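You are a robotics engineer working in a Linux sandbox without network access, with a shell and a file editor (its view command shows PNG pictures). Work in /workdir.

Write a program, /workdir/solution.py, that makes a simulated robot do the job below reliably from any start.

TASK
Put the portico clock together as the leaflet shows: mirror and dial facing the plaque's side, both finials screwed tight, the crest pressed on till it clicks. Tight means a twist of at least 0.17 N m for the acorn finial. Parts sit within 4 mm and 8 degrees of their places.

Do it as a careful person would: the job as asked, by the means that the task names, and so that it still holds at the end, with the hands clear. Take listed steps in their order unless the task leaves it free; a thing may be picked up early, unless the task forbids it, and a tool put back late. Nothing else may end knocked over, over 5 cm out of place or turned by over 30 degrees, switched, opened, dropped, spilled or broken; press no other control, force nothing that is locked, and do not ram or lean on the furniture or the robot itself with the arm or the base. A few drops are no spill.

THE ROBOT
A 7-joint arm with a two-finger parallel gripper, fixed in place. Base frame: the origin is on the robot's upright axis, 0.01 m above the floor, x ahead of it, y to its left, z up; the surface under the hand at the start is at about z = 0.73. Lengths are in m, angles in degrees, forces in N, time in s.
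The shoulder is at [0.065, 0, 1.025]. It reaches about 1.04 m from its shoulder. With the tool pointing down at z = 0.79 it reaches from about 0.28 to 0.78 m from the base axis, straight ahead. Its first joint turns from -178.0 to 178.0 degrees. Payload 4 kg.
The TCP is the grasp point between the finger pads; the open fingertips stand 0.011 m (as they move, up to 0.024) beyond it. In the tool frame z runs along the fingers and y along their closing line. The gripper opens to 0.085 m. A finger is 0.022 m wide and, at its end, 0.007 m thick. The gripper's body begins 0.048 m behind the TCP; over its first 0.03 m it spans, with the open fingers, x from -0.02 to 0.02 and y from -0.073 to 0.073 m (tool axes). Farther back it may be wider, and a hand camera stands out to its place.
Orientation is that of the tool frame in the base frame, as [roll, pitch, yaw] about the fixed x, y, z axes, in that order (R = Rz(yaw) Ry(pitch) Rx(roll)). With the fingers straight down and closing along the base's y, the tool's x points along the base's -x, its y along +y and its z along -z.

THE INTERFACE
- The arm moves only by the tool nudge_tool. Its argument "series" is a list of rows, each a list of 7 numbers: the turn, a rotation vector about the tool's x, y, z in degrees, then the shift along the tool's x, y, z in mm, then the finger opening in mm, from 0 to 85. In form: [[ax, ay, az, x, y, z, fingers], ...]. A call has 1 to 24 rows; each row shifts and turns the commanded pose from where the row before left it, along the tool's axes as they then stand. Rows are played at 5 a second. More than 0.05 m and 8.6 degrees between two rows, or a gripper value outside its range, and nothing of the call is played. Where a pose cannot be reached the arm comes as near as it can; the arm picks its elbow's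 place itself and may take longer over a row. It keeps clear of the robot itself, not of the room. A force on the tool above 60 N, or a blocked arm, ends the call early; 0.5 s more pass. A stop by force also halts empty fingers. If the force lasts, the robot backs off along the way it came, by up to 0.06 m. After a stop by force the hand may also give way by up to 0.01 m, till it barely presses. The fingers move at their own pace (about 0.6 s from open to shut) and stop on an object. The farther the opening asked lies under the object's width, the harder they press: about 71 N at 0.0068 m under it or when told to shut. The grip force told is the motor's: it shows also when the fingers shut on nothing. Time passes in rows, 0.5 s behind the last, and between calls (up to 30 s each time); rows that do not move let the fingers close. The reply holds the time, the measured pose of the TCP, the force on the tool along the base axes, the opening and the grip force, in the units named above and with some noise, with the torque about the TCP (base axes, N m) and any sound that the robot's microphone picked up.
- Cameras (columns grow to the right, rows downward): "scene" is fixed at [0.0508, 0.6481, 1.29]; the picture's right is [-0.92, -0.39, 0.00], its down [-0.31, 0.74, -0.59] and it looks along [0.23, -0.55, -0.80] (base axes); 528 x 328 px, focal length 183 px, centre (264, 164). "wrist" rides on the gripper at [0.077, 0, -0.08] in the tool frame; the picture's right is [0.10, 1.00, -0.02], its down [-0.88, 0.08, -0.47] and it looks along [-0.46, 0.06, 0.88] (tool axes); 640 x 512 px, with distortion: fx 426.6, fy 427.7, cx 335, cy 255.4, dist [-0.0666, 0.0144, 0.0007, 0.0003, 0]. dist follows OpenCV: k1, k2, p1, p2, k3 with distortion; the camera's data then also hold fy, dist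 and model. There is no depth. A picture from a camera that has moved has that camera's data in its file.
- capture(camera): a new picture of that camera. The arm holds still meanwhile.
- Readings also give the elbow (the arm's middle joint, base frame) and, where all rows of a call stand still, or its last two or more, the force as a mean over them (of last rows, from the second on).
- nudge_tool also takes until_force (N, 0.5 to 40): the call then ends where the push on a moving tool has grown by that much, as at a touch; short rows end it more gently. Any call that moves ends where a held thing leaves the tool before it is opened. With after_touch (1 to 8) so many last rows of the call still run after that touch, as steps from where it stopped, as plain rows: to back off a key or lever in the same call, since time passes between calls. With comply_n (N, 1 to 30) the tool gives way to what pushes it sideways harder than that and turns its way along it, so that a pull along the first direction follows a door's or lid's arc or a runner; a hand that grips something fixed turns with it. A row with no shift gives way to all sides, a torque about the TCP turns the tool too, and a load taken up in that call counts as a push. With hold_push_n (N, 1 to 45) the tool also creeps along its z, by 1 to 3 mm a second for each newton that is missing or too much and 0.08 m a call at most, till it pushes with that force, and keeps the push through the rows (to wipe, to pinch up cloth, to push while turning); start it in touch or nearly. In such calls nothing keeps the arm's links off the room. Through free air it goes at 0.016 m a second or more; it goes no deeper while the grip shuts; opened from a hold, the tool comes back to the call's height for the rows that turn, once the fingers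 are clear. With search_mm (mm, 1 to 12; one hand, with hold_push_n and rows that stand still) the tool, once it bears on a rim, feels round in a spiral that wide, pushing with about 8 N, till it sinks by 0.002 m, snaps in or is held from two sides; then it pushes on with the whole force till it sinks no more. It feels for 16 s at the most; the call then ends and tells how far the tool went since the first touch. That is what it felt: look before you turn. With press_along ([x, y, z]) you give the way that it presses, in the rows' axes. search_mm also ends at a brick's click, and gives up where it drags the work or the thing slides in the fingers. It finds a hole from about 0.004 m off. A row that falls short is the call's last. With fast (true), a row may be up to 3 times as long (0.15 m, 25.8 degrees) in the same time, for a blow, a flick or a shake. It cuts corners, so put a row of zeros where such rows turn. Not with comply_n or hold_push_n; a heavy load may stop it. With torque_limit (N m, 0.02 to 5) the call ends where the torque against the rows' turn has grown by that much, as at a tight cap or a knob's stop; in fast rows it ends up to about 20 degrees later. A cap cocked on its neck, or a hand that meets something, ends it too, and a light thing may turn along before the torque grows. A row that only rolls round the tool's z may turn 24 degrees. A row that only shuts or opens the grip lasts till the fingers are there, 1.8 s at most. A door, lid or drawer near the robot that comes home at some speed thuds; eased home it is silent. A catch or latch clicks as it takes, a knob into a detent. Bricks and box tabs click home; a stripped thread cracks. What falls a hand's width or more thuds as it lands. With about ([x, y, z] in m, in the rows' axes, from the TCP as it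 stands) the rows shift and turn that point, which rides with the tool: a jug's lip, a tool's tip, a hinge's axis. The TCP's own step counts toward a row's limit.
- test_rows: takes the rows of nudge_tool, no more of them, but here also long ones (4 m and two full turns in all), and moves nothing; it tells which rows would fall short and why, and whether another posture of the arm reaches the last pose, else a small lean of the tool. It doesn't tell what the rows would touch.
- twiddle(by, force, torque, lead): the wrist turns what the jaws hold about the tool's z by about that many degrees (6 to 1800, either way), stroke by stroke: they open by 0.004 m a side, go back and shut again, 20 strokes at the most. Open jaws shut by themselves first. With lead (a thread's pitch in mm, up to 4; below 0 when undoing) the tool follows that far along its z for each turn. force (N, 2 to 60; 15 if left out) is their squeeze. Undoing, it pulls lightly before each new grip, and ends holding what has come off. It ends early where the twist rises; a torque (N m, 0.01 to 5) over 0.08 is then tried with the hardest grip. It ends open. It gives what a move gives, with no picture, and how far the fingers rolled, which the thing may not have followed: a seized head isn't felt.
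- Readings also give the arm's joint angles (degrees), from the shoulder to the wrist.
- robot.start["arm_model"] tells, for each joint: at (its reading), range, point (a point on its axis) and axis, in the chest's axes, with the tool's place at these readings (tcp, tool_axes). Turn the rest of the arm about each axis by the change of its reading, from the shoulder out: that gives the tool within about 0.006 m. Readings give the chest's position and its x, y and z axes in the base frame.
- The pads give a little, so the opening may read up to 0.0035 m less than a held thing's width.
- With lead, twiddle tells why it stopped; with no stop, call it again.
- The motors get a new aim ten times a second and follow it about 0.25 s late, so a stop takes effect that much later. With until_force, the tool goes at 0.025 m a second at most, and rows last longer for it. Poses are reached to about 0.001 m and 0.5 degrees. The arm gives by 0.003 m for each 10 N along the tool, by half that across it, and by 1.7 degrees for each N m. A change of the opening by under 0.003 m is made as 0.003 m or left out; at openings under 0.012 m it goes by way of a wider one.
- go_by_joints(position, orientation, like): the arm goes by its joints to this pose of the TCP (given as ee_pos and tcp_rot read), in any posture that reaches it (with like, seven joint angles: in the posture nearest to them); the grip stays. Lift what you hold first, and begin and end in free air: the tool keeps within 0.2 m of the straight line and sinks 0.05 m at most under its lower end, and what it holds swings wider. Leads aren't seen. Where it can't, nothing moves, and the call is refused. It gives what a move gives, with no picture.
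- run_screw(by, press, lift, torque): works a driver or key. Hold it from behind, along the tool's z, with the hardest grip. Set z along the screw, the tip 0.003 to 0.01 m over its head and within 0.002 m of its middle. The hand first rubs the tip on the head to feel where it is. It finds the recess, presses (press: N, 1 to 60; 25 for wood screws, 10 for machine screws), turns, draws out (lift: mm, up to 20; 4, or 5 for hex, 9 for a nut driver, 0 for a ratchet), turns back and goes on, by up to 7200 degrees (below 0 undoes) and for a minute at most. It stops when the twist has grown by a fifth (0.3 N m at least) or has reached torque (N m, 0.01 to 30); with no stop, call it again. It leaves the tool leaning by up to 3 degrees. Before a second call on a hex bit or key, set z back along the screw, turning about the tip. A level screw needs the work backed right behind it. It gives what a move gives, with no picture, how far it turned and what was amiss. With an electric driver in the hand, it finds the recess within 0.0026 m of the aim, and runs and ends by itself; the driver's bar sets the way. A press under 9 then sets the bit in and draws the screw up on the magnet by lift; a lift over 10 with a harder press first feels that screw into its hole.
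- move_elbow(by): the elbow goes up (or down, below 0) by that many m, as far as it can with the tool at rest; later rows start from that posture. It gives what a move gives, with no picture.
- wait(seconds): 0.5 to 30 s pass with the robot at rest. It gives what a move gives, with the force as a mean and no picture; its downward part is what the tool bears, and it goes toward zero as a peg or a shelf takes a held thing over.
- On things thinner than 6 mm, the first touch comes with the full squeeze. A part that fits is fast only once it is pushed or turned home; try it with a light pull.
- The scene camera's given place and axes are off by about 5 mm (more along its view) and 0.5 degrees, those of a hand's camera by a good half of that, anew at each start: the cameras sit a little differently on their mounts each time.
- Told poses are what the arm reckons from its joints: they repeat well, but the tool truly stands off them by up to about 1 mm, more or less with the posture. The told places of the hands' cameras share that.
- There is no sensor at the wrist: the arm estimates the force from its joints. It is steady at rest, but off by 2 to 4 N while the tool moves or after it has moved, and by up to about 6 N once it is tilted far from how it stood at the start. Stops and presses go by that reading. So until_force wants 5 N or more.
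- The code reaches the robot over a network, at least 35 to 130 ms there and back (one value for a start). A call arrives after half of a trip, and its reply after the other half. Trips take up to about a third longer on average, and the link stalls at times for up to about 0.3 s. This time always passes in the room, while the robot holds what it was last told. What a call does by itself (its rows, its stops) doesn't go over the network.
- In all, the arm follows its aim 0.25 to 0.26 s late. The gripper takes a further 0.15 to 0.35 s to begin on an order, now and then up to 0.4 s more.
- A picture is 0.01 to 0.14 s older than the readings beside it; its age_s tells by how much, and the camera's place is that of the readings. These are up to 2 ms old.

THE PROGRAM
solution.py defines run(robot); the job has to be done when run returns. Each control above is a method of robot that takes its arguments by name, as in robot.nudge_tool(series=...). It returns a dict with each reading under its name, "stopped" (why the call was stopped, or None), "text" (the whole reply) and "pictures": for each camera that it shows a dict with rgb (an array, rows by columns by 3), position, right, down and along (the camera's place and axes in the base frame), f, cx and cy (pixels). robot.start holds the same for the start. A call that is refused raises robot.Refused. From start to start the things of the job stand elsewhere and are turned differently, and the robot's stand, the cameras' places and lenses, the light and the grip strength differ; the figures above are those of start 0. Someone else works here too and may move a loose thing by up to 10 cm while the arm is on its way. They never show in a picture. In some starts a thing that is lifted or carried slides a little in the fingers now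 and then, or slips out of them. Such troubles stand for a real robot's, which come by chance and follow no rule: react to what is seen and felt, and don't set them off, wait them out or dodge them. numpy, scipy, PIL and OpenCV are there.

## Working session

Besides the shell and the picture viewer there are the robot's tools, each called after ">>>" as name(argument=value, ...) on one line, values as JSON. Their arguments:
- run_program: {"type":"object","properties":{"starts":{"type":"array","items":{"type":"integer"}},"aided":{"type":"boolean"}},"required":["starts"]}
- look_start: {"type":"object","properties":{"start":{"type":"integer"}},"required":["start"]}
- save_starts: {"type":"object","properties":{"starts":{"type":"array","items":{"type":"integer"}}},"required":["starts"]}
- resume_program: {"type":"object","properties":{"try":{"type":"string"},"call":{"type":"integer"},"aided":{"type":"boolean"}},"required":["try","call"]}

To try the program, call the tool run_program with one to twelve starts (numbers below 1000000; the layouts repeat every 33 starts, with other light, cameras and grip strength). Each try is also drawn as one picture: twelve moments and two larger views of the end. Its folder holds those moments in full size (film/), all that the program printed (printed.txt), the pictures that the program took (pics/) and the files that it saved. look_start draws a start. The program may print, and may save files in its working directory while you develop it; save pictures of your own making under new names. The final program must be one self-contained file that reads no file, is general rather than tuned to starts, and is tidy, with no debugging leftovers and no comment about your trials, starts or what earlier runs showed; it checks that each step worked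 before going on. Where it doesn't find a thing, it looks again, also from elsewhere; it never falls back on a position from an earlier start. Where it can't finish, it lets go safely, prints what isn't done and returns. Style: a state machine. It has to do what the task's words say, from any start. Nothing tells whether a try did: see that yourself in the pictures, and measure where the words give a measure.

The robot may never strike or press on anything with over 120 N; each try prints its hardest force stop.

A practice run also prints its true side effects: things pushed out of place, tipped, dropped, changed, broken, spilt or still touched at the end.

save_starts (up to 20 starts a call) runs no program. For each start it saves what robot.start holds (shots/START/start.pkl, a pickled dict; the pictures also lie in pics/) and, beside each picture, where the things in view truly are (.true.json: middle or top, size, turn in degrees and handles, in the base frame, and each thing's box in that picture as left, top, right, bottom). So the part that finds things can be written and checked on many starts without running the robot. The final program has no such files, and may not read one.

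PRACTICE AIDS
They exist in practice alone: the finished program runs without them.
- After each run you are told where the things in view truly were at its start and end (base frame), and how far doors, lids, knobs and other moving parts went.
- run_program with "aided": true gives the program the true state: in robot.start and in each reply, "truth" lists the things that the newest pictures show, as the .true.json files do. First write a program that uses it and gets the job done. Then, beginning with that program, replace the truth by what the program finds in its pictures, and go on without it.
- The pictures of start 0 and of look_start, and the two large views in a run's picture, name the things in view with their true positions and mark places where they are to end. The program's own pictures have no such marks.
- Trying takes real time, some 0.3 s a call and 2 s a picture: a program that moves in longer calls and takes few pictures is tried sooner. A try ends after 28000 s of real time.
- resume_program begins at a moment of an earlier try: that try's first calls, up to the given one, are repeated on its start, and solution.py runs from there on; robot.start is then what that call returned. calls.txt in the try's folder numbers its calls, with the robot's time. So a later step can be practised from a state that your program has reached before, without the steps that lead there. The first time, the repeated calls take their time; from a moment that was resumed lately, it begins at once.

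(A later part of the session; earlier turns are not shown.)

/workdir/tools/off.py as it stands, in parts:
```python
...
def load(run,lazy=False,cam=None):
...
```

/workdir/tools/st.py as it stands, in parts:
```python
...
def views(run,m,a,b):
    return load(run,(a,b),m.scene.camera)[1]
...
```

```bash
cd /workdir; ls tools | tr '\n' ' '; cat tools/tr.py; cat dev/m22_parts.py
```

```text
cal.py cal2.py cal3.py cal4.py carry.py carry2.py ch.py chain.py closeups_solution.py colours.py cover.py cover2.py d.py dbg_fin.py dbg_find.py dbg_plan.py dbg_route.py dimfit.py dims.json dr.py dr2.py e1.py ed.py errs.py fall.py feas.py find_test.py gt.py hand.py lay.py leaf.py loc.py log.txt mapview.py mir.py mir2.py mir3.py mir4.py mir5.py mir6.py mont.py off.py p1.py p2.py p3.py p4.py p5.py pal.py params.py pickstat.py pics.py plan_test.py plot.py reach.py reach2.py reach3.py scene_view.py shares.py slips.py slips2.py slipstat.py st.py surv.py t1.py t2.py t3.py t4.py t5.py t6.py t7.py tab.py tight.py tr.py truth.py import pickle,sys,numpy as np
# changes of true poses over the captures of a run
f=open(f'/workdir/runs/{sys.argv[1]}/views.pk','rb');last={}
names=sys.argv[2].split(',');a,b=(int(x) for x in (sys.argv[3:5] or (0,9999)))
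while True:
    try: n,_,_,T=pickle.load(f)
    except EOFError: break
    for t in T or []:
        if any(k in t['name'] for k in names):
            L=last.setdefault(t['name'],[]);v=np.r_[np.array(t['centre'])*1e3,t['yaw'],t['tilt']]
            if not any(abs(v-o).max()<2.5 for o in L[-4:]):
                L.append(v)
                if a<=n<=b: print(n,t['name'].split()[-1],v.round().astype(int).tolist())
def hole(radius, at):
    return Turned("dark", [(radius, 0), (0, 0)], at)


def socket(paint, radius, bottom, top, x=0, y=0):
    return Turned(paint, [(radius, bottom), (radius, top), (4.3, top)], (x, y, 0))


# Every part stands on its origin, and its front faces -y. One common scale is measured at the start.
ROD_X, ROD_TOP, SOCKET_Y, DIAL_Z = 76, 166, -17.9, 57
FORWARD = rot(EX, 90)
SHAPES = {
    "plinth": Shape(
        Block("dark", 107.2, 46.2, (5.7, 11.2)), Block("dark", 103.5, 43, (11.2, 31)),
        Block("brass", 43.5, (15, 27.4), (31, 45.8)), Block("dark", 40.4, (18.1, 24.3), (45.8, 45.8)),
        Block("brass", 30, (-43.8, -43), (13, 27.5)), socket("brass", 10.3, 31, 43.8, y=SOCKET_Y),
        *[Turned("brass", [(3.9, 31), (3.9, 164.5), (3, ROD_TOP), (0, ROD_TOP)], (x, 0, 0))
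          for x in (-ROD_X, ROD_X)]),
    "mirror": Shape(Block("brown", 40, 3, (0, 108)), Block("glass", 36, (-3.1, -3.1), (16, 104))),
    "urn": Shape(
        Turned("brass", [(0, 0), (3.9, 0), (3.9, 10.5), (9, 10.5), (9, 13.5), (4.2, 18.6)]),
        Turned("blue", [(4.2, 18.6), (11.6, 27), (13.3, 35), (13.2, 41), (7, 49.4)]),
        Turned("brass", [(7, 49.4), (1, 57.5)])),
    "base": Shape(Turned("brass", [(5.5, 0), (18, 0), (18, 9), (15.5, 10.6), (15.5, 12), (13.5, 13.6),
                                   (13.5, 16), (5.5, 16)])),
    "column": Shape(Turned("pale", [(4.6, 0), (11.1, 0), (12, 1.5), (12, 78.5), (11.1, 80), (4.6, 80)])),
    "capital": Shape(Turned("brass", [(4.6, 0), (12.3, 0), (12.3, 5), (14.8, 5), (14.8, 7.5)]),
                     Block("brass", 16.4, 16.4, (7.5, 16)), hole(4.6, (0, 0, 16))),
    "bridge": Shape(
        Block("dark", 98, 27.7, (0, 13)), hole(4.7, (ROD_X, 0, 13)), hole(4.7, (-ROD_X, 0, 13)),
        Block("brass", 90, (27.7, 28.1), (3.8, 9.5)), Block("brass", 90, (-28.1, -27.7), (3.8, 9.5)),
        Block("brass", 16.4, 12.3, (13, 27)), Block("dark", 9.6, 5.8, (27, 27))),
    "finial": Shape(Turned("brass", [(4.6, 0), (11.7, 0), (11.7, 13.2), (6.2, 15), (6.2, 17.8), (9.6, 20.8),
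                                     (8.9, 27), (5.6, 32), (0.5, 36)])),
    "drum": Shape(
        Block("brass", 9, 4.9, (0, 13.4)), Block("brass", 15.8, 11.8, (13.4, 22.5)),
        Turned("brass", [(0, -18), (36, -18), (38, -16), (38, 17), (37, 18), (33.5, 18)], (0, 0, DIAL_Z), FORWARD),
        Turned("pale", [(33.5, 18.1), (0, 18.1)], (0, 0, DIAL_Z), FORWARD), socket("brass", 9.2, 94, 107)),
    "crest": Shape(Turned("pale", [(0, 0), (3.8, 0), (3.8, 10.4), (9.5, 10.4), (9.5, 13.5), (5, 13.5), (5, 16.4),
                                     (10, 21), (11.4, 27), (9.5, 34), (5.4, 40), (0.5, 44.3)])),
    "mirror holder": Shape(
        Block("wood", 100, 35, (0, 15)), Block("wood", (-85.6, 3.6), 8.3, (15, 35)),
        Block("dark", (-81.2, -0.8), 3.2, (35, 35)), socket("wood", 10.6, 15, 27, x=65)),
    "movement holder": Shape(
        Block("wood", 100, 40, (0, 15)), Block("wood", (21.5, 59), 14.6, (15, 29)),
        Block("dark", (30.5, 50), 5.4, (29, 29)), socket("wood", 10.6, 15, 27, x=-65)),
    "bridge rest": Shape(Block("wood", 65, 24.8, (0, 4.4)), Block("wood", (49, 61), 24.8, (4.4, 14)),
                         Block("wood", (-61, -49), 24.8, (4.4, 14))),
}
HOLDERS = ("mirror holder", "movement holder", "bridge rest")
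ROUND = ("urn", "base", "column", "finial", "crest")


def tipped(*backward, sideways=()):
    return [rot(EX, angle)[2] for angle in backward] + [rot(EY, side * angle)[2] for angle in sideways for side in (1, -1)]


# The directions in a part that can point up when it has come to rest, the likeliest first.
RESTS = {"urn": tipped(0, 80, 99), "base": tipped(0, 180, 90, 122), "column": tipped(0, 90),
         "capital": tipped(0, 180, 90, 61), "bridge": tipped(0, 90, 140, 180), "finial": tipped(102, 0),
         "crest": tipped(83, 91, 0),
         "drum": tipped(0, 90, -90, sideways=(58, 90, 120)), "mirror": tipped(0, 90, -90, sideways=(90,))}


@dataclass(frozen=True)
class Step:
    """A part's place on the plinth (mm), and the height at which it meets its rod or socket."""

    kind: str
    seat: tuple
    mouth: float
    turns: tuple = tuple(range(0, 360, 15))

    @property
    def depth(self):
        return (self.mouth - self.seat[2]) * MM


def on_both_rods(kind, height, **options):
    return [Step(kind, (x, 0, height), ROD_TOP, **options) for x in (-ROD_X, ROD_X)]


# The leaflet's panels in their order; within a panel the order is free.
LEAFLET = (
    [Step("urn", (0, SOCKET_Y, 33.3), 43.8), Step("mirror", (0, 21.2, 31), 45.8, (0,))],
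    on_both_rods("base", 31, turns=tuple(range(0, 360, 5))),
    on_both_rods("column", 47),
    on_both_rods("capital", 127, turns=(0, 90, 180, 270)),
    [Step("bridge", (0, 0, 143), ROD_TOP, (0, 180))],
    on_both_rods("finial", 156),
    [Step("drum", (0, 0, 156.6), 170, (0,))],
    [Step("crest", (0, 0, 253.8), 263.9)],
)


@dataclass(eq=False)
class Thing:
    """A part or a holder, where it is believed to be."""

    kind: str
    pose: np.ndarray
    scale: float
    shape: Shape = None
    seats: tuple = ()  # the kinds and relative poses of the parts that are mounted on it

    def __post_init__(self):
        self.shape = self.shape or SHAPES[self.kind]

    @property
    def middle(self):
        return self.placed(self.shape.middle)

    @property
    def radius(self):
        return self.shape.radius * self.scale

    @property
    def cloud(self):
        return self.placed(self.shape.cloud)

    @property
    def bottom(self):
        return self.placed(self.shape.hull)[:, 2].min()

    @property
    def core(self):
        points, normals, _ = self.shape.skin
        return self.placed(points - 2 * MM * normals)

    @property
    def tilt(self):
        return angle_between(self.up, UP)

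    @property
    def up(self):
        """The direction in the thing that points up."""
        return self.pose[2, :3]

    @property
    def mounted(self):
        return [Thing(kind, self.pose @ seat, self.scale) for kind, seat in self.seats]

    def at(self, T):
        return replace(self, pose=T)

    def moved(self, T):
        return self.at(T @ self.pose)

    def rested(self, up, level):
        """The thing tipped about its middle till `up` points up, and put on a level."""
        tipped_over = self.moved(pose(turning(self.pose[:3, :3] @ up, UP), self.middle) @ pose(None, -self.middle))
        return tipped_over.moved(pose(None, (level - tipped_over.bottom) * UP))

    def with_part(self, kind, seat):
        shape = self.shape.joined(SHAPES[kind], pose(seat[:3, :3], seat[:3, 3] / self.scale))
        return replace(self, shape=shape, seats=(*self.seats, (kind, seat)))

    def placed(self, points):
        return apply(self.pose, np.asarray(points) * self.scale)

    def local(self, points):
        return apply(inv(self.pose), points) / self.scale

    def distance(self, points):
        return self.shape.distance(self.local(points)) * self.scale

    def hides(self, points, eye):
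        near = norm(np.cross(unit(points - eye), self.middle - eye)) < self.radius
        if near.any():
            near[near] = self.shape.hides(self.local(points[near]), self.local(eye))
        return near
```

```bash
cd /workdir; cat dev/m12_arm.py dev/m62_hand.py dev/m60_scene.py
```

```text
class Trouble(Exception):
    """A step went otherwise than planned."""


class Refusal(Trouble):
    """The robot didn't take an order, and nothing moved."""


class Obstruction(Trouble):
    """Something is in the hand's way."""


class Arm:
    """Moves in base coordinates, and the latest readings."""

    def __init__(self, robot):
        self.robot = robot
        self.kinematics = Kinematics(robot.start)
        self.opening = WIDE
        self.clicked = False  # whether a click was heard since the fingers were last set
        self.note(robot.start)
        self.aim = self.pose

    def note(self, reply):
        self.reply = reply
        self.joints = np.array(reply["joint angles"])
        self.flaw = self.kinematics.flaw(self.joints)
        self.pose = self.flaw @ pose(Rotation.from_euler("xyz", reply["tcp_rot"], degrees=True).as_matrix(),
                                     reply["ee_pos"])
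        self.width, self.grip_force = reply["grip_width"], reply["grasp_force"]
        self.stop = reply.get("stopped") or ""
        self.moment = reply["moment"][2]
        self.clicked |= "click" in reply["text"] or "snap" in reply["text"]

    @property
    def holding(self):
        return self.width > self.opening + 2.5 * MM

    def call(self, control, aim=None, **arguments):
        """Use a control that leaves the arm aiming at `aim`, or else at where it stands; tell whether it ran through."""
        told_aim = None if aim is None else inv(self.flaw) @ aim
        try:
            self.note(getattr(self.robot, control)(**arguments))
        except self.robot.Refused as refusal:
            raise Refusal(f"{control} was refused: {refusal}") from refusal
        cut_short = self.stop or "out of reach" in self.reply["text"]
        aim = self.pose if aim is None or cut_short else self.flaw @ told_aim
        self.aim = self.pose if gap(aim, self.pose)[0] > 3 * MM else aim
        if "left the tool" in self.stop:
            raise Trouble("the part slipped out of the fingers")
        return not cut_short

    def follow(self, path, step=45 * MM, rest=0, **options):
        """Move through the poses in straight lines; tell whether nothing stopped the arm."""
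        poses = [self.aim]
        for goal in path:
            origin = poses[-1]
            distance, angle = gap(origin, goal)
            count = int(max(distance / step, angle / 8.4)) + 1
            poses += [blend(origin, goal, (i + 1) / count) for i in range(count)]
        poses += poses[-1:] * rest
        while len(poses) > 1:
            steps = [inv(A) @ B for A, B in itertools.pairwise(poses[:25])]
            rows = [np.r_[rotvec(D[:3, :3]), D[:3, 3] / MM, self.opening / MM].round(4).tolist()
                    for D in steps]
            poses = poses[len(rows):]
            if not self.call("nudge_tool", poses[0], series=rows, **options):
                return False
        return True

    def move(self, path, **options):
        if not self.follow(path, **options):
            raise Obstruction(f"the arm stopped: {self.stop or 'out of reach'}")

    def push_down(self, force, rows=2, **options):
        """Creep downward till the tool bears on something with this force."""
        self.call("nudge_tool", series=[[0] * 6 + [self.opening / MM]] * rows, hold_push_n=force,
                  press_along=(-self.pose[2, :3]).tolist(), **options)

    def corrected(self, goal):
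        """The aim that brings the measured pose, which lags a little, to the goal."""
        return goal @ inv(self.pose) @ self.aim

    def swing(self, T, joints):
        told = inv(self.flaw) @ T
        angles = Rotation.from_matrix(told[:3, :3]).as_euler("xyz", degrees=True)
        self.call("go_by_joints", T, position=told[:3, 3].tolist(), orientation=angles.tolist(),
                  like=joints.tolist())
        if self.stop:
            raise Obstruction(f"the arm stopped: {self.stop}")

    def set_fingers(self, opening):
        self.opening, self.clicked = float(np.clip(opening, 0, WIDE)), False
        self.follow([], rest=2)

    def run_down(self, angle, torque, lead):
        """Screw on what is between the fingers; tell whether its twist rose to the torque."""
        self.call("twiddle", by=angle, torque=torque, lead=lead)
        self.opening = self.width
        if self.stop and "twist" not in self.stop:
            raise Trouble(f"the screwing stopped: {self.stop}")
        return bool(self.stop)


# ------------------------------------------------------------------------------------------------
# The part in the hand
# ------------------------------------------------------------------------------------------------
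class Load:
    """A gripped part. `held` is how it sits in the tool's frame, `seen` how it appears to the camera there."""

    def __init__(self, thing, grasp, view, others):
        closing = view.tool[:3, 1]
        squaring = np.cross(thing.pose[:3, :3] @ grasp.pose[:3, 1], closing)
        thing = varied(thing, [0, 0, 0, *squaring, 0])
        thing = thing.at(shifted(thing.pose, -(inv(view.tool) @ thing.pose @ grasp.pose)[1, 3] * closing))
        fitted, _ = refit(thing, view, others, MM)
        log("load planar", ((fitted.middle - thing.middle) @ view.tool[:3, :3] / MM).round(1), round(_, 2))  #DEV
        self.edge_on = grasp.edge_on
        self.end_on = thing.kind == "crest" and angle_between(thing.pose[:3, 2], view.eye - thing.middle) < 25
        seen, self.support = self.sighted(fitted, view, others)
        thing, seen = (thing, thing) if self.edge_on else (fitted, fitted if self.end_on else seen)
        self.held, self.seen = thing.moved(inv(view.tool)), seen.moved(inv(view.tool))

    @staticmethod
    def sighted(guess, view, others):
        return fit(guess, [view], others, [2 * MM, 0.5 * MM, 2 * MM, 0, 0.1, 0, 0], 8, view.tool[:3, :3])

    def follow_slip(self, view, others):
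        """Take up how the part has sunk or swung in the fingers since it was gripped."""
        before = self.seen.moved(view.tool)
        now, support = before, 0
        for drop in np.arange(0, 13, 3) * MM:
            sunk, better = fit(before.moved(pose(None, -drop * UP)), [view], others, [0, 0, 3 * MM, 0, 0, 0, 0])
            if better > support + 0.04:
                now, support = sunk, better
        pads = view.tool @ pose(None, 12 * MM * UP)
        turns = (0, -8, 8) if support > 0.3 or self.edge_on else range(-30, 31, 3)
        swings = [now.moved(pads @ pose(rot(EY, turn)) @ inv(pads)) for turn in turns]
        swung, better = max((self.sighted(guess, view, others) for guess in swings), key=lambda fitted: fitted[1])
        log("slip", round((now.middle - before.middle)[2] / MM, 1), round(support, 2), "|", show(pose(swung.pose[:3, :3] @ before.pose[:3, :3].T, swung.middle - before.middle)), round(better, 2), "was", round(self.support, 2))  #DEV
        if self.end_on:  # its outline is a circle, which shows neither
            now, support = refit(before, view, others, MM)
        elif self.edge_on:  # its height is doubtful; the touch at the seat takes up the rest
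            drop = np.clip((before.middle - now.middle)[2], 0, 5 * MM) * (support > 0.8 * self.support)
            now, support = before.moved(pose(None, -drop * UP)), max(support, better)
        elif better > support + 0.08:
            now, support = swung, better
        self.support = support
        if norm(now.cloud - before.cloud).max() > MM:
            slip = inv(view.tool) @ now.pose @ inv(self.seen.pose)
            self.held, self.seen = self.held.moved(slip), self.seen.moved(slip)


# ------------------------------------------------------------------------------------------------
# What the robot believes to be on the table
# ------------------------------------------------------------------------------------------------
TABLE_ABOUT = 0.74
SURVEY_HEIGHT = 0.35
CLOSE_LOOK, WIDE_LOOK = 0.19, 0.36
# The shares of their edges that pictures have to bear out.
CLOCK_SUPPORT, PART_SUPPORT = 0.36, 0.4
# Arcs about the shoulder: radius, first and last bearing, and the tool's outward lean and roll.
SURVEY_ARCS = ((0.46, 80, -8, 0, -90), (0.58, 8, 100, 5, 90), (0.76, 95, 0, 32, 150))


def around(point, radius):
    return point + radius * np.array([heading(angle) for angle in range(0, 360, 30)])


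def hand_axes(direction, lean, roll, toward=0):
    """The tool pointing down, leaned `toward` degrees aside of the outward direction, and rolled."""
    return rot(heading(direction + toward - 90), lean) @ rot(UP, direction) @ rot(EY, 180) @ rot(UP, roll)


def sits(part, place):
    """Whether a part is in its place, with something to spare."""
    off = inv(place) @ part.pose
    turn = 0 if part.kind in ROUND else bearing(off[:3, 0])
    turn = (turn + 45) % 90 - 45 if part.kind == "capital" else turn
    return norm(off[:3, 3]) < 3 * MM and math.hypot(angle_between(off[:3, 2], UP), turn) < 6.5


class Scene:
    def __init__(self, arm, kinds):
        self.arm, self.kinematics, self.router = arm, arm.kinematics, Router(arm)
        self.camera = Camera(arm.robot.start["pictures"]["wrist"], arm.pose, arm.kinematics)
        self.table = TABLE_ABOUT
        self.palette = self.surroundings = self.clock = self.load = None
        self.things, self.missing, self.clock_lost = [], list(kinds), False
        self.shifts = itertools.count(0, 0.4)

    @property
    def everything(self):
        return [self.clock] + self.things

    @property
    def parts(self):
        return [thing for thing in self.things if thing.kind not in HOLDERS]

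    def others(self, *left_out):
        return [thing for thing in self.everything if thing not in left_out]

    def obstacles(self, *left_out):
        """What the hand has to keep clear of; the table is taken to be no higher than the first thing left out."""
        if self.clock is None:
            return Obstacles(9 * UP[None], self.table + 0.2)
        clouds = [thing.cloud for thing in self.others(*left_out)]
        level = max(min([self.table] + [thing.bottom for thing in left_out[:1]]), self.table - 4 * MM)
        return Obstacles(np.concatenate([self.surroundings.clutter(self.everything), *clouds]), level)

    def remove(self, thing):
        """Forget a loose part. The table is bare where it stood, but the bridge may have hidden its rest."""
        self.things.remove(thing)
        if thing.kind != "bridge":
            self.surroundings.bare |= self.surroundings.under(self.surroundings.on_table([thing])) & self.surroundings.extent

    @property
    def burden(self):
        return self.load.held.cloud if self.load else None

    def travel(self, goal, posture=None):
        obstacles = self.obstacles()
        legs = self.router.plan(goal, obstacles, self.burden, posture)
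        if legs is None:
            raise Obstruction("no clear way leads there")
        self.router.drive(legs, obstacles, self.burden)

    def hazard(self, poses):
        """How readily the load would roll off the table if it fell somewhere along these tool poses."""
        places = np.array(poses)[:, :3] @ np.r_[self.load.held.middle, 1]
        inland = self.surroundings.inland[self.surroundings.index(places)[1:]]
        lengths = [max(gap(A, B) * np.array([1, 3 * MM])) for A, B in itertools.pairwise(poses)]
        return lengths @ np.exp(-inland / (0.03 + 0.4 * (places[:, 2] - self.table)))[1:]

    def low_stations(self, goal, posture):
        """Poses and postures low over the table, roughly on the way to the goal, with the hand half or fully turned."""
        arm, kinematics = self.arm, self.kinematics
        ends = np.array([arm.aim[:2, 3], goal[:2, 3]])
        inland = np.zeros_like(self.surroundings.bare)
        inland[::3, ::3] = self.surroundings.inland[::3, ::3] > 0.09
        for cell in self.surroundings.centres(inland[None]):
            near = norm(ends - cell[:2]).sum() < norm(ends[1] - ends[0]) + 0.16
            for share, height in itertools.product((0.5, 1), (0.04, 0.08)) if near else ():
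                joints = arm.joints + share * (posture - arm.joints)
                T = kinematics.forward(joints)[0]
                R = rot(UP, bearing(cell - kinematics.shoulder) - bearing(T[:3, 3] - kinematics.shoulder)) @ T[:3, :3]
                T = pose(R, cell + (height - min(*self.burden @ R[2], -20 * MM)) * UP)
                joints = self.router.continued(T, joints)
                if joints is not None and abs(joints[5]) > 10:
                    yield T, joints

    def stopover(self, goal, posture):
        """A station that keeps the load lower, or farther from the table's edge, than the direct way; or None."""
        obstacles, here = self.obstacles(), (self.arm.aim, self.arm.joints)

        def hazard_of(*stations):
            routes = [self.router.plan(T, obstacles, self.burden, q, start) for start, (T, q) in itertools.pairwise(stations)]
            return self.hazard([T for legs in routes for leg in legs for T, _ in leg]) if all(routes) else math.inf

        def estimate(station):
            T = station[0]
            corners = here[0], T, shifted(T, max(0, goal[2, 3] - T[2, 3]) * UP), goal
            return self.hazard([blend(A, B, t) for A, B in itertools.pairwise(corners) for t in (0, 0.33, 0.67)] + [goal])

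        options = sorted(self.low_stations(goal, posture), key=estimate)
        roomy = (option for option in options if self.router.room(option, obstacles, self.burden) >= Obstacles.FAR - MM)
        ways = [(0.8 * hazard_of(here, (goal, posture)) - 0.01, None)]
        ways += [(hazard_of(here, option, (goal, posture)), option) for option in itertools.islice(roomy, 0, 12, 2)]
        log("stopover", [round(min(way[0], 9) * 1000) for way in ways])  #DEV
        return min(ways, key=lambda way: way[0])[1]

    def back_away(self):
        """Take the empty hand a little way back or up, whichever has more room."""
        arm, obstacles = self.arm, self.obstacles()
        inward = -heading(bearing(arm.aim[:3, 3] - self.kinematics.shoulder))
        ways = [self.router.line(arm.aim, shifted(arm.aim, 50 * MM * away), arm.joints, slack=6)
                for away in (UP, -arm.aim[:3, 2], unit(UP + inward))]
        way = max(filter(None, ways), key=lambda way: sum(self.router.room(s, obstacles, None) for s in way), default=None)
        if way and arm.aim[2, 3] < self.table + 0.4:
            arm.follow([way[-1][0]], step=5 * MM, until_force=15)

    def snap(self):
        picture = self.arm.robot.capture(camera="wrist")["pictures"]["wrist"]
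        view = View(picture, self.camera, self.arm.joints, self.arm.width)
        if self.load:
            self.load.follow_slip(view, self.everything)
            view.held = [self.load.held.moved(view.tool)]
        return view

    def look(self, thing, count, distance):
        """Take pictures of a thing from different sides."""
        obstacles, views = self.obstacles(), []
        spot = apply(self.camera.mount, distance * unit([0, -0.17, 1]))
        direction = bearing(thing.middle - self.kinematics.shoulder)
        options = []
        for (lean, toward), roll in itertools.product(
                [(0, 0), *itertools.product((20, 40), (0, 50, -50, 100, -100)), (60, 0)], range(-150, 151, 30)):
            R = hand_axes(direction, lean, roll, toward)
            T = pose(R, thing.middle - R @ spot)
            eye, corners = apply(T, self.camera.mount[:3, 3]), thing.placed(thing.shape.hull)
            for q in [q for q in self.kinematics.postures(T) if abs(q[4]) < 80 and 15 < q[5] < 100]:
                hidden = np.mean(np.any([np.zeros(len(corners), bool)] + [
                    other.hides(corners, eye) for other in self.others(thing)], axis=0))
                behind = unit(eye - thing.middle) @ thing.pose[:3, 1]
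                face_on = {"mirror": abs(behind), "drum": max(-behind, behind / 2)}.get(thing.kind, 0)
                options.append((self.kinematics.strain(q) + 4 * hidden - 4 * face_on, T, q, eye))

        def cost(option):
            base, _, q, eye = option
            repeats = sum(max(0, 55 - angle_between(eye - thing.middle, view.eye - thing.middle)) for view in views)
            return base + repeats / 12 + abs(q - self.arm.joints).max() / 120

        while len(views) < count and options:
            options.sort(key=cost)
            _, T, q, _ = options.pop(0)
            roomy = self.router.room((T, q), obstacles, self.burden) > GOOD_MARGIN
            legs = roomy and self.router.plan(T, obstacles, self.burden, q)
            if legs and self.come_near(legs, obstacles):
                views.append(self.snap())
        return views

    def come_near(self, legs, obstacles):
        """Go along the legs as far as the arm reaches; tell whether that is near their end."""
        try:
            self.router.drive(legs, obstacles, self.burden)
        except Obstruction:
            if self.arm.stop:
                raise
        return np.less(gap(self.arm.pose, legs[-1][-1][0]), (30 * MM, 12)).all()

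    def find(self, kinds, views, known, region, hints=()):
        low, high = region.min(0) - 0.05, region.max(0) + 0.05
        top = max([self.table + 0.2] + [hint.cloud[:, 2].max() + 0.025 for hint in hints])
        volume = Volume(self.palette, views, (*low[:2], self.table - 0.025), np.r_[high[:2], top], known)
        scale = self.clock.scale if self.clock else 1.0
        return Finder(self.palette, views, hints).find(kinds, scale, volume, self.table, region, known)

    def overview(self):
        """Pictures of the whole table, from other standpoints each time."""
        views, shift = [], next(self.shifts) % 1
        for radius, first, last, lean, roll in SURVEY_ARCS:
            for direction in np.linspace(first, last, 6) + 18 * (shift - round(shift)):
                place = self.kinematics.shoulder * [1, 1, 0] + (radius - 0.04 * shift) * heading(direction)
                self.travel(pose(hand_axes(direction, lean, roll), place + (TABLE_ABOUT + SURVEY_HEIGHT) * UP))
                views.append(self.snap())
        return views

    def measure_plinth(self, views):
        """Find the plinth; close views of it settle the camera's mount, the table's height and the scale."""
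        self.camera.calibrate(views)
        self.palette = Palette(views)
        self.surroundings = Surroundings(self.palette, views, self.table)
        found = self.find(["plinth"], views, [], self.surroundings.top)
        if not found:
            raise Trouble("the plinth isn't to be seen")
        self.clock = found[0]
        self.surroundings.carve(views, found)
        close = self.look(self.clock, 5, 0.3)
        self.camera.calibrate(views + close)
        self.clock, _ = fit(self.clock, close + best_views(self.clock, views, [], 4), [],
                            [5 * MM] * 3 + [0, 0, 0.05, 0.02])
        self.table = self.clock.pose[2, 3]
        return close

    def survey(self):
        """Look over the whole table for the clock and the loose parts, and map what is in the way."""
        views = self.overview()
        if self.clock is None:
            views += self.measure_plinth(views)
        else:
            self.find_clock(views)
        self.surroundings = Surroundings(self.palette, views, self.table)
        hints, self.missing, self.things = self.things, self.missing + [part.kind for part in self.parts], []
        self.discover(views, self.surroundings.top, hints, HOLDERS)
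        if self.missing:  # parts beside others stand out once those are known
            self.discover(views, self.surroundings.top, hints)
        self.surroundings.carve(views, self.everything)

    def search_nooks(self, kind):
        """Look round the large things for a missing part that they may hide."""
        for thing in self.everything:
            if kind in self.missing and thing.radius > 0.05:
                self.discover(self.look(thing, 3, WIDE_LOOK), around(thing.middle, 0.7 * WIDE_LOOK), ())

    def discover(self, views, region, hints, holders=()):
        """Add the missing parts that the pictures show in a region, and return them."""
        found = self.find([*self.missing, *holders], views, self.everything, region, hints) if views else []
        self.things[:0] = found
        for thing in found:
            if thing.kind in self.missing:
                self.missing.remove(thing.kind)
        return found

    def track_clock(self, views, guesses=()):
        """Follow the clock's small shifts; tell whether the pictures bear it out, or show too little to tell."""
        others = self.things
        points = [point for outline in outlines(self.clock, views, others, 3) for point in outline.points]
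        if len(points) < 100:
            log("clock hidden")  #DEV
            return True
        clock, support = max((fit(guess, best_views(guess, views, others, 5) or views, others,
                                  [2 * MM, 2 * MM, 0, 0, 0, 0.03, 0], 12) for guess in (self.clock, *guesses)),
                             key=lambda fitted: fitted[1])
        if len(views) == 1:  # the flatter the line of sight, the less it tells of the distance
            middle = np.mean(points, axis=0)
            sight = unit(clock.placed(middle) - views[0].eye)
            level, shift = sight * [1, 1, 0], clock.placed(middle) - self.clock.placed(middle)
            if norm(np.cross(shift, sight)) < 3 * MM:
                clock = clock.moved(pose(None, -shift @ level * level / (1 + 1.5 * sight[2] ** 2)))
        log("clock", np.round(support, 2), show(inv(self.clock.pose) @ clock.pose))  #DEV
        if support > CLOCK_SUPPORT:
            self.clock = clock
        return support > CLOCK_SUPPORT

    def find_clock(self, views):
        """Find the clock, also if it has been shifted or turned a good deal."""
        guesses = [varied(self.clock, [0, 0, 0, 0, 0, turn, 0]) for turn in (-0.2, -0.1, 0.1, 0.2)]
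        for found in self.find(["plinth"], views, [], around(self.clock.middle, 0.25), [self.clock]) if views else ():
            turn = bearing(found.pose[:3, 0]) + 180 * (gap(found.pose, self.clock.pose)[1] > 90)
            guesses.append(self.clock.at(pose(rot(UP, turn), (*found.pose[:2, 3], self.table))))
        self.clock_lost = not self.track_clock(views, guesses)
        if self.clock_lost:
            raise Trouble("the clock isn't to be seen where it stood")

    def shows(self, thing, view, others):
        """Whether a picture has the thing's colours in its place, or shows too little of that place to tell."""
        points = thing.placed(thing.shape.hull)
        seen = in_sight(points, view, others) & (norm(points - view.eye) < 0.45)
        seen[seen] = ~view.finger_mask[tuple(view.project(points[seen]).round().astype(int).T[::-1])]
        return seen.mean() < 0.8 or self.palette.likeness(thing, [view], others)[0] > 0.12

    def renew(self, thing, distances, count=2):
        """Look for a loose part near its old place, from each of the distances till it is found.

        Returns what was found and the last pictures."""
        hints = [thing, varied(thing, [0, 0, 0, 0, 0, math.pi, 0])]
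        views = self.look(thing, count, distances[0])
        self.remove(thing)
        self.missing.append(thing.kind)
        found = self.discover(views, around(thing.middle, distances[0] * 0.7), hints)
        for distance in distances[1:]:
            if not any(new.kind == thing.kind for new in found):
                views = self.look(thing, 3, distance)
                found += self.discover(views, around(thing.middle, distance * 0.7), hints)
        return found, views

    def locate(self, thing, count):
        """Look at a loose part, and for any neighbour that is gone; return it if it lay about as expected."""
        found, views = self.renew(thing, (CLOSE_LOOK + thing.radius, WIDE_LOOK), count)
        self.review(views, found)
        return next((new for new in found if new.kind == thing.kind and norm(new.middle - thing.middle) < 0.04), None)

    def review(self, views, certain):
        """Look for the parts that the pictures should show and don't."""
        if views:
            self.surroundings.see(views)
        for part in self.parts:
            best = best_views(part, views, self.others(part), 2)
            if part not in certain and best and not any(self.shows(part, view, self.others(part)) for view in best):
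                log("GONE", part.kind)  #DEV
                self.renew(part, (WIDE_LOOK,))

    def after_fall(self, part):
        """Look for a missing part around where it came down, and for what it may have hit."""
        part = part.rested(part.up, self.table)
        views = self.look(part, 3, WIDE_LOOK)
        if views:
            self.track_clock(views)
            self.review(views, self.discover(views, around(part.middle, 0.7 * WIDE_LOOK), [part]))

    def glimpse(self, part, seat):
        """Whether a picture from where the hand stands shows a part in its seat on the clock."""
        view = self.snap()
        if not self.track_clock([view]):
            return False
        place = self.clock.pose @ seat
        seen, support = fit(part.at(place), [view], self.others(part), [MM, MM, 0, 0, 0, 0.1, 0], 12)
        log("glimpse", show(inv(place) @ seen.pose), round(support, 2))  #DEV
        return support > PART_SUPPORT and sits(seen, place)

    def inspect(self, part, seat):
        """Look from several sides at a part that should be in its seat; return it if it is in or over it."""
        views = self.look(part, 3, CLOSE_LOOK + part.radius)
        if not self.track_clock(views):
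            self.find_clock(self.look(self.clock, 3, WIDE_LOOK))
        place = self.clock.pose @ seat
        guesses = [part.at(place @ pose(rot(UP, turn), rise * MM * UP))
                   for rise in (0, 5, 10, 15) for turn in ((0, 30, 60) if part.kind == "capital" else (0,))]
        seen, support = max((fit(guess, views, self.others(part), [3 * MM] * 3 + [0.1] * 3 + [0]) for guess in guesses),
                            key=lambda fitted: fitted[1])
        sighted, _ = fit(self.clock, views, self.things, [MM] * 3 + [0] * 4, 4)
        if len(views) > 1 and gap(sighted.pose, self.clock.pose)[0] < 3 * MM:  # an error that both share cancels out
            seen = seen.moved(self.clock.pose @ inv(sighted.pose))
        log("sighted", show(inv(self.clock.pose) @ sighted.pose))  #DEV
        log("inspect", show(inv(place) @ seen.pose), round(support, 2))  #DEV
        self.things.remove(part)
        if support > PART_SUPPORT:
            self.things.insert(0, seen)
            return seen
        self.missing.append(part.kind)
        self.after_fall(part)
        return None
```

```bash
cd /workdir/tools; cat > ends.py <<'E'
import pickle,sys,numpy as np
# last true pose of each mounted part relative to the plinth, over the captures of a run
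for r in sys.argv[1:]:
    f=open(f'/workdir/runs/{r}/views.pk','rb');last={}
    while True:
        try: n,_,_,T=pickle.load(f)
        except EOFError: break
        P=[t for t in T or [] if 'plinth' in t['name']]
        if not P: continue
        P=P[0];a=np.radians(P['yaw']);R=np.array([[np.cos(a),np.sin(a),0],[-np.sin(a),np.cos(a),0],[0,0,1]])
        s=P['size'][0]/0.2144 if 'size' in P else 1
        for t in T:
            d=R@(np.array(t['centre'])-P['centre'])*1e3
            if t is not P and abs(d[0])<90 and abs(d[1])<30:
                k=t['name'].split()[-1][:3]+('' if abs(d[0])<30 else '+-'[int(d[0]<0)])
                y=(t['yaw']-P['yaw']+180)%360-180
                if k[:3]=='cap': y=(y+45)%90-45
                if k[:3]=='bri': y=(y+90)%180-90
                last[k]=(n,d/s,y,t['tilt'])
    print(r[-3:],f's{s:.2f}',' '.join(f"{k}[{abs(d[0])-76*(abs(d[0])>30):.0f},{d[1]:.0f},{d[2]:.0f}|{(y if k[:3] in('cap','bri','mir','dru') else 0):.0f},{t:.0f}]" for k,(n,d,y,t) in sorted(last.items())).replace('-0,','0,').replace('-0|','0|'))
E
python3 ends.py 036_start{198,201,202,203,204,205,206,207,208,209}
```

```text
198 s1.03 bas+[-1,-1,-44|0,0] bas-[0,0,-44|0,0] bri[0,0,74|-1,0] cap+[0,0,52|0,0] cap-[0,0,52|-1,0] col+[0,0,5|0,0] col-[-1,1,5|0,0] cre[0,-1,191|0,0] dru[0,-1,127|-1,0] fin+[0,0,91|0,0] fin-[-1,1,91|0,0] mir[1,19,3|0,3] urn[0,-18,-22|0,0]
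201 s0.93 bas+[0,0,-42|0,0] bas-[-1,-1,-42|0,0] bri[2,0,74|0,0] cap+[0,0,53|0,0] cap-[-2,0,53|-3,0] col+[0,0,5|0,0] col-[-1,-1,5|0,0] cre[2,0,192|0,0] dru[2,0,128|1,0] fin+[0,0,91|0,0] fin-[-2,0,91|0,0] mir[0,20,3|1,0] urn[1,-18,-20|0,0]
202 s1.05 bas+[-1,1,-43|0,0] bas-[-1,1,-43|0,0] bri[0,0,73|-1,0] cap+[0,0,52|0,0] cap-[-1,1,52|0,0] col+[-1,-1,5|0,0] col-[0,0,5|0,0] cre[0,0,192|0,0] dru[0,0,127|-1,0] fin+[0,0,91|0,0] fin-[-1,1,91|0,0] mir[0,21,3|0,0] urn[0,-18,-22|0,0]
203 s0.99 bas+[-1,1,-43|0,0] bas-[-1,0,-43|0,0] bri[1,1,73|0,0] cap+[0,1,52|0,0] cap-[0,1,52|0,0] col+[-1,1,5|0,0] col-[-1,0,5|0,0] cre[1,1,191|0,0] dru[1,1,127|0,0] fin+[0,1,91|0,0] fin-[-1,0,91|0,0] mir[0,21,3|0,0] urn[0,-17,-22|0,0]
204 s1.02 bas+[0,0,-42|0,0] bas-[-2,-1,-42|0,0] bri[0,0,73|0,0] cap+[0,0,53|1,0] cap-[-1,0,53|0,0] col+[0,0,5|0,0] col-[-1,0,5|0,0] cre[1,0,191|0,0] dru[1,0,127|0,0] fin+[0,0,91|0,0] fin-[-1,0,91|0,0] mir[1,20,3|0,0] urn[0,-18,-22|0,0]
205 s0.95 bas+[0,-1,-42|0,0] bas-[-2,-1,-42|0,0] bri[1,-1,75|-1,0] cap+[0,-1,53|0,0] cap-[-2,-1,53|-1,0] col+[0,-2,5|0,0] col-[-2,-1,5|0,0] cre[1,-2,191|0,0] dru[1,-2,127|-1,0] fin+[0,-1,91|0,0] fin-[-1,0,91|0,0] mir[1,21,3|0,0] urn[1,-18,-21|0,0]
206 s0.95 bas+[-1,0,-43|0,0] bas-[-1,0,-43|0,0] bri[1,-1,74|0,0] cap+[0,-1,53|0,0] cap-[-1,0,53|0,0] col+[1,-1,5|0,0] col-[-1,-1,5|0,0] cre[1,-1,191|0,0] dru[1,-1,127|0,0] fin+[-1,0,91|0,0] fin-[-1,0,91|0,0] mir[1,21,3|0,0] urn[0,-18,-21|0,0]
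207 s1.04 bas+[0,1,-42|0,0] bas-[-1,-1,-42|0,0] bri[0,0,73|0,0] cap+[-1,0,52|1,0] cap-[0,0,52|3,0] col+[-1,1,5|0,0] col-[0,-1,5|0,0] cre[0,1,191|0,0] dru[0,1,127|0,0] fin+[-1,0,91|0,0] fin-[0,-1,91|0,0] mir[0,20,3|0,0] urn[0,-19,-21|0,0]
208 s0.96 bas+[-1,-1,-43|0,0] bas-[0,0,-43|0,0] bri[1,0,73|-1,0] cap+[-1,0,52|-2,0] cap-[0,1,52|-1,0] col+[-1,-1,4|0,0] col-[0,0,4|0,0] cre[1,0,191|0,0] dru[1,0,128|-1,0] fin+[0,0,91|0,0] fin-[0,0,91|0,0] mir[1,21,3|0,0] urn[0,-18,-22|0,0]
209 s0.94 bas+[0,1,-42|0,0] bas-[-1,0,-42|0,0] bri[1,1,74|0,0] cap+[0,1,53|-1,0] cap-[-1,0,53|1,0] col+[0,1,5|0,0] col-[-1,0,5|0,0] cre[1,1,192|0,0] dru[1,1,127|0,0] fin+[0,0,91|0,0] fin-[-1,0,91|0,0] mir[0,23,3|0,3] urn[0,-17,-21|0,0]
```

```bash
cd /workdir; cat dev/m10_kin.py dev/m30_camera.py dev/m32_colour.py | grep -v '#DEV$'
```

```text
# ------------------------------------------------------------------------------------------------
# Arm
# ------------------------------------------------------------------------------------------------
class Kinematics:
    """The arm as shoulder, elbow and wrist: close enough to choose postures and foresee paths."""

    AXES = ((2, 1), (1, 1), (2, -1), (1, 1), (2, -1), (1, 1), (2, -1))
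    MIN_BEND = 20

    def __init__(self, start):
        model = start["arm_model"]
        points = np.array(model["point"]) + start["chest position"]
        self.shoulder = np.array([points[0, 0], points[0, 1], points[1, 2]])
        self.upper = norm(points[3] - points[1])
        self.fore = norm(points[5] - points[3])
        self.hand = norm(np.add(model["tcp"], start["chest position"]) - points[5])
        self.low, self.high = np.array(model["range"]).T + [[6], [-6]]
        self.low[3] = self.MIN_BEND
        self.flange = np.eye(3)
        self.offsets = np.zeros(7)  # how far the joints truly stand from their readings
        twist = self.forward(model["at"])[0][:3, :3].T @ np.array(model["tool_axes"]).T
        self.flange = rot(UP, 90 * round(bearing(twist[:, 0]) / 90))

    @classmethod
    def joint(cls, index, angle):
        axis, sign = cls.AXES[index]
        c, s = math.cos(math.radians(angle)), math.sin(math.radians(sign * angle))
        return np.array([[c, -s, 0], [s, c, 0], [0, 0, 1]] if axis == 2 else
                        [[c, 0, s], [0, 1, 0], [-s, 0, c]])

    def forward(self, q):
        """Tool pose, elbow and wrist at these joint angles."""
        R = self.joint(0, q[0]) @ self.joint(1, q[1])
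        elbow = self.shoulder + self.upper * R[:, 2]
        R = R @ self.joint(2, q[2]) @ self.joint(3, q[3])
        wrist = elbow + self.fore * R[:, 2]
        R = R @ self.joint(4, q[4]) @ self.joint(5, q[5]) @ self.joint(6, q[6])
        return pose(R @ self.flange, wrist + self.hand * R[:, 2]), elbow, wrist

    def flaw(self, q):
        """The small motion from the tool's told pose to its true one."""
        return self.forward(q + self.offsets)[0] @ inv(self.forward(q)[0])

    def postures(self, T, slack=0):
        """The joint angles, elbow up, that put the tool at T; `slack` widens the joints' ranges."""
        w = T[:3, 3] - self.hand * T[:3, 2] - self.shoulder
        out, reach = math.hypot(w[0], w[1]), math.hypot(*w)
        cosine = (reach ** 2 - self.upper ** 2 - self.fore ** 2) / (2 * self.upper * self.fore)
        if abs(cosine) > 1 + slack / 200 or out < 0.2 - slack / 200:
            return []
        bend = math.acos(np.clip(cosine, -1, 1))
        lean = math.atan2(out, w[2]) - math.asin(self.fore * math.sin(bend) / reach)
        R = (self.joint(0, bearing(w)) @ self.joint(1, math.degrees(lean + bend))).T
        R = R @ T[:3, :3] @ self.flange.T
        found = []
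        for side in (1, -1):
            q5, q6 = -bearing(side * R[:, 2]), side * math.degrees(math.acos(min(R[2, 2], 1)))
            q7 = -bearing((self.joint(4, q5) @ self.joint(5, q6)).T @ R[:, 0])
            q = np.array([bearing(w), math.degrees(lean), 0, math.degrees(bend), q5, q6, q7])
            if (q > self.low - slack).all() and (q < self.high + slack).all():
                found.append(q)
        return sorted(found, key=lambda q: abs(q[4]))

    def strain(self, q):
        """A cost for postures near the joints' ends, with a wrung wrist or a low elbow."""
        spare = np.minimum(q - self.low, self.high - q)
        wrung = abs(q[4]) / 120 + 0.6 * (q[5] < 0)
        return np.maximum(1 - spare / 20, 0).sum() + wrung + max(q[1] - 70, 0) / 20

    def outreach(self, points):
        return norm((points - self.shoulder)[..., :2])


# ------------------------------------------------------------------------------------------------
# The wrist camera
# ------------------------------------------------------------------------------------------------
def told_pose(picture):
    u, _, vt = np.linalg.svd(np.array([picture["right"], picture["down"], picture["along"]]).T)
    return pose(u @ vt, picture["position"])


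def solve(residuals, spread, softness, rounds=4, start=0):
    """Robust least squares; `spread` is how far each unknown is expected to stray from zero."""
    spread = np.asarray(spread, float)
    x, free = start + np.zeros(len(spread)), np.flatnonzero(spread)
    for _ in range(rounds):
        r = residuals(x)
        J = np.array([(residuals(x + step) - r) / 1e-6 for step in np.eye(len(x))[free] * 1e-6])
        weighted = J / (1 + (r / softness) ** 2) ** 2
        x[free] -= np.linalg.solve(weighted @ J.T + np.diag(spread[free] ** -2),
                                   weighted @ r + x[free] / spread[free] ** 2)
    return x


class Camera:
    """The lens, and how the camera truly sits on the hand."""

    def __init__(self, picture, tool, kinematics):
        self.kinematics = kinematics
        self.focal = np.array([picture["f"], picture.get("fy", picture["f"])])
        self.centre = np.array([picture["cx"], picture["cy"]]) - 0.5
        self.dist = np.array(picture.get("dist", np.zeros(5)), float)
        self.size = np.array(picture["rgb"].shape[1::-1])
        self.told_mount = inv(tool) @ told_pose(picture)
        self.error = np.eye(4)

    @property
    def mount(self):
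        return self.told_mount @ self.error

    def pixels(self, points):
        """Pixels of points given in the camera's axes."""
        x, y = np.moveaxis(points[..., :2] / np.maximum(points[..., 2:], 0.01), -1, 0)
        k1, k2, p1, p2, k3 = self.dist
        r2 = np.minimum(x * x + y * y, 2)
        radial = 1 + r2 * (k1 + r2 * (k2 + r2 * k3))
        return np.stack([x * radial + 2 * p1 * x * y + p2 * (r2 + 2 * x * x),
                         y * radial + 2 * p2 * x * y + p1 * (r2 + 2 * y * y)], -1) * self.focal + self.centre

    def rays(self, pixels):
        plane = cv2.undistortPoints(((pixels - self.centre) / self.focal)[:, None], np.eye(3), self.dist)
        return unit(np.c_[plane[:, 0], np.ones(len(plane))])

    def shows(self, pixels, margin=3):
        return ((pixels > margin) & (pixels < self.size - 1 - margin)).all(-1)

    def calibrate(self, views):
        """Find the mount's error and the joints' offsets from features that two pictures share."""
        pairs = []
        for (m, a), (n, b) in itertools.combinations(enumerate(views), 2):
            (rays_a, looks_a), (rays_b, looks_b) = a.features, b.features
            if min(len(rays_a), len(rays_b)) < 2 or norm(a.eye - b.eye) < 0.03:
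                continue
            unlike = 1 - looks_a @ looks_b.T
            best, (first, second) = unlike.argmin(1), np.partition(unlike, 1, axis=1)[:, :2].T
            sure = (unlike.argmin(0)[best] == np.arange(len(best))) & (first < np.minimum(0.15, 0.65 * second))
            pairs += [((m, n), (rays_a[i], rays_b[best[i]])) for i in np.flatnonzero(sure)[:60]]
        if len(pairs) < 30:
            return
        numbers, rays = (np.array(column) for column in zip(*pairs))

        def misses(x):
            self.error, self.kinematics.offsets = small_motion(x), np.degrees(x[6:])
            for view in views:
                view.place()
            T = np.array([view.pose for view in views])[numbers]
            sight = np.einsum("nkij,nkj->nki", T[..., :3, :3], rays)
            normal = np.cross(sight, np.diff(T[..., :3, 3], axis=1))
            return self.focal[0] * (normal[:, 0] * sight[:, 1]).sum(1) / norm(norm(normal))

        x = np.zeros(13)
        for softness in (8, 3, 1.5, 0.8):
            x = solve(misses, [3 * MM] * 3 + [0.006] * 3 + [0.0012 * (softness < 8)] * 7, softness, start=x)
        misses(x)


class View:
    """A picture of the wrist camera, with the state of the hand."""

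    def __init__(self, picture, camera, joints, opening):
        self.camera, self.joints = camera, joints
        self.rgb = np.asarray(picture["rgb"], np.uint8)
        self.told_tool = told_pose(picture) @ inv(camera.told_mount)
        self.fingers = Shape(*hand_shape(opening).solids[:FINGER_BLOCKS])
        self.held = []  # the part in the fingers, if it is only in the way of the view
        self.place()

    def place(self):
        """Work out where the tool and the camera truly stood."""
        self.tool = self.camera.kinematics.flaw(self.joints) @ self.told_tool
        self.pose = self.tool @ self.camera.mount

    @property
    def eye(self):
        return self.pose[:3, 3]

    def project(self, points):
        return self.camera.pixels(apply(inv(self.pose), points))

    def mask(self, hulls):
        mask = np.zeros(self.rgb.shape[:2], np.uint8)
        for hull in hulls:
            cv2.fillConvexPoly(mask, cv2.convexHull(self.project(hull).round().astype(np.int32)), 1)
        return mask

    def covered_by(self, things):
        ahead = [thing for thing in things if apply(inv(self.pose), thing.middle)[2] > thing.radius]
        return self.mask(thing.placed(thing.shape.hull) for thing in ahead) > 0

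    def finger_mask(self):
        hulls = [apply(self.tool, list(itertools.product(*zip(block.low, block.high)))) for block in self.fingers.solids]
        hulls += [part.placed(part.shape.hull) for part in self.held]
        return cv2.dilate(self.mask(hulls), np.ones((21, 21), np.uint8)) > 0

    def features(self):
        grey = cv2.cvtColor(self.rgb, cv2.COLOR_RGB2GRAY)
        spots, looks = cv2.SIFT_create(1200, contrastThreshold=0.015).detectAndCompute(
            grey, np.uint8(~self.finger_mask))
        if not spots:
            return np.zeros((0, 3)), np.zeros((0, 128))
        order = np.argsort([-spot.response for spot in spots])
        pixels = np.array([spot.pt for spot in spots])[order] - 0.25
        return self.camera.rays(pixels), unit(looks[order]).astype(np.float32)


def sample(image, pixels):
    """The image's values at pixels given as a two-dimensional array of (column, row)."""
    return cv2.remap(image, pixels.astype(np.float32), None, cv2.INTER_LINEAR,
                     borderMode=cv2.BORDER_REPLICATE)


# ------------------------------------------------------------------------------------------------
# Colours
# ------------------------------------------------------------------------------------------------
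# Mean and spread of log(red / green), log(green / blue) and log(green), against the grey fingers.
PAINTS = {
    "dark": ((0.0, -0.07, 0.1), (0.04, 0.05, 0.35)),
    "pale": ((0.07, 0.02, 1.0), (0.07, 0.06, 0.3)),
    "brass": ((0.29, 0.85, 0.6), (0.12, 0.22, 0.5)),
    "wood": ((0.22, 0.31, 0.7), (0.05, 0.09, 0.3)),
    "blue": ((-0.15, -0.75, 0.1), (0.22, 0.2, 0.3)),
    "brown": ((0.32, 0.21, -0.3), (0.08, 0.13, 0.25)),
    "grass": ((-0.3, 0.65, 0.5), (0.12, 0.2, 0.35)),
}
CHANNELS = (*PAINTS, "table")
# What each paint may pass for in a picture.
LOOKS = {paint: np.float32([also.get(channel, channel == paint) for channel in CHANNELS]) for paint, also in {
    "dark": {"pale": 0.4}, "pale": {"dark": 0.4}, "brass": {"wood": 0.6}, "wood": {"brass": 0.6, "brown": 0.4},
    "ground": {"table": 1, "wood": 1, "brown": 0.7}, "blue": {}, "brown": {"dark": 0.3}, "glass": {channel: 0.5 for channel in CHANNELS if channel != "brown"},
}.items()}


class Palette:
    """Tells the paints apart in the light of this start."""

    def __init__(self, views):
        core = np.ones((41, 41), np.uint8)
        fingers = [view.rgb[cv2.erode(np.uint8(view.finger_mask), core) > 0] for view in views]
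        self.grey = np.median(np.concatenate(fingers), axis=0)
        tones = np.concatenate([self.tones(view.rgb[~view.finger_mask][::37]) for view in views])
        reddish = tones[:, 0] > 0.18  # as the table's wood is, unlike the leaflet and the lawn
        counts, *edges = np.histogram2d(*tones[:, :2].T, bins=75, range=[(-1.5, 1.5)] * 2, weights=0.1 + reddish)
        peak = np.unravel_index(ndimage.gaussian_filter(counts, 1).argmax(), counts.shape)
        common = tones[norm((tones[:, :2] - [edge[i] + 0.02 for edge, i in zip(edges, peak)]) / (0.12, 0.2)) < 1]
        self.paints = [*PAINTS.values(), (np.median(common, axis=0), (0.06, max(0.05, common[:, 1].std()), 0.25))]

    def tones(self, rgb):
        tones = np.log((rgb + 8.0) / (self.grey + 8)) @ [[1, 0, 0], [-1, 1, 1], [0, -1, 0]]
        glaring = rgb[..., 0] > 235
        tones[glaring, 0] = np.maximum(tones[glaring, 0], 0.25 * tones[glaring, 1])
        return np.float32(tones.clip([-0.6, -1, -3], [1.4, 1.05, 3]))

    @functools.lru_cache(24)
    def shares(self, view):
        """How likely each paint is (0 to 255), for every second pixel."""
        tones = self.tones(cv2.pyrDown(view.rgb))
        odds = np.stack([(1 + (((tones - np.float32(mean)) / np.float32(spread)) ** 2).sum(-1) / 7) ** -5
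                         / np.prod(spread) for mean, spread in self.paints], -1)
        shares = np.uint8(255 * odds / (odds.sum(-1, keepdims=True) + 0.3))
        shares[view.finger_mask[::2, ::2]] = 0
        return shares

    def at(self, view, points):
        column, row = (view.project(points) / 2).round().astype(int).T
        return self.shares(view)[row, column] / 255

    def likeness(self, thing, views, others):
        """How well the thing's colours fill its outline and end there, and how much table or wood is around."""
        points, normals, paints = thing.shape.skin
        halo = points + 6 * MM * normals
        inside, outside = np.zeros((2, len(points), len(CHANNELS) + 1))
        for view in views:
            eye = thing.local(view.eye)
            facing = thing.shape.facing(eye) * in_sight(thing.placed(points), view, others)
            beside = (paints != "glass") & in_sight(thing.placed(halo), view, others)
            beside[beside] = ~thing.shape.hides(2 * halo[beside] - eye, eye)
            for sums, spots, weight in ((inside, points, facing), (outside, halo, beside * 1.0)):
                sums[weight > 0, :-1] += weight[weight > 0, None] * self.at(view, thing.placed(spots[weight > 0]))
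                sums[:, -1] += weight
        total = 0
        for paint in set(paints):
            within, around = inside[paints == paint].sum(0), outside[paints == paint].sum(0)
            total += np.maximum(within - around * within[-1] / (around[-1] + 1), 0)[:-1] @ LOOKS[paint]
        ground = (outside[:, :-1] @ LOOKS["ground"]).sum() / (outside[:, -1].sum() + 1)
        return total / (inside[:, -1].sum() + 1e-9), ground
```

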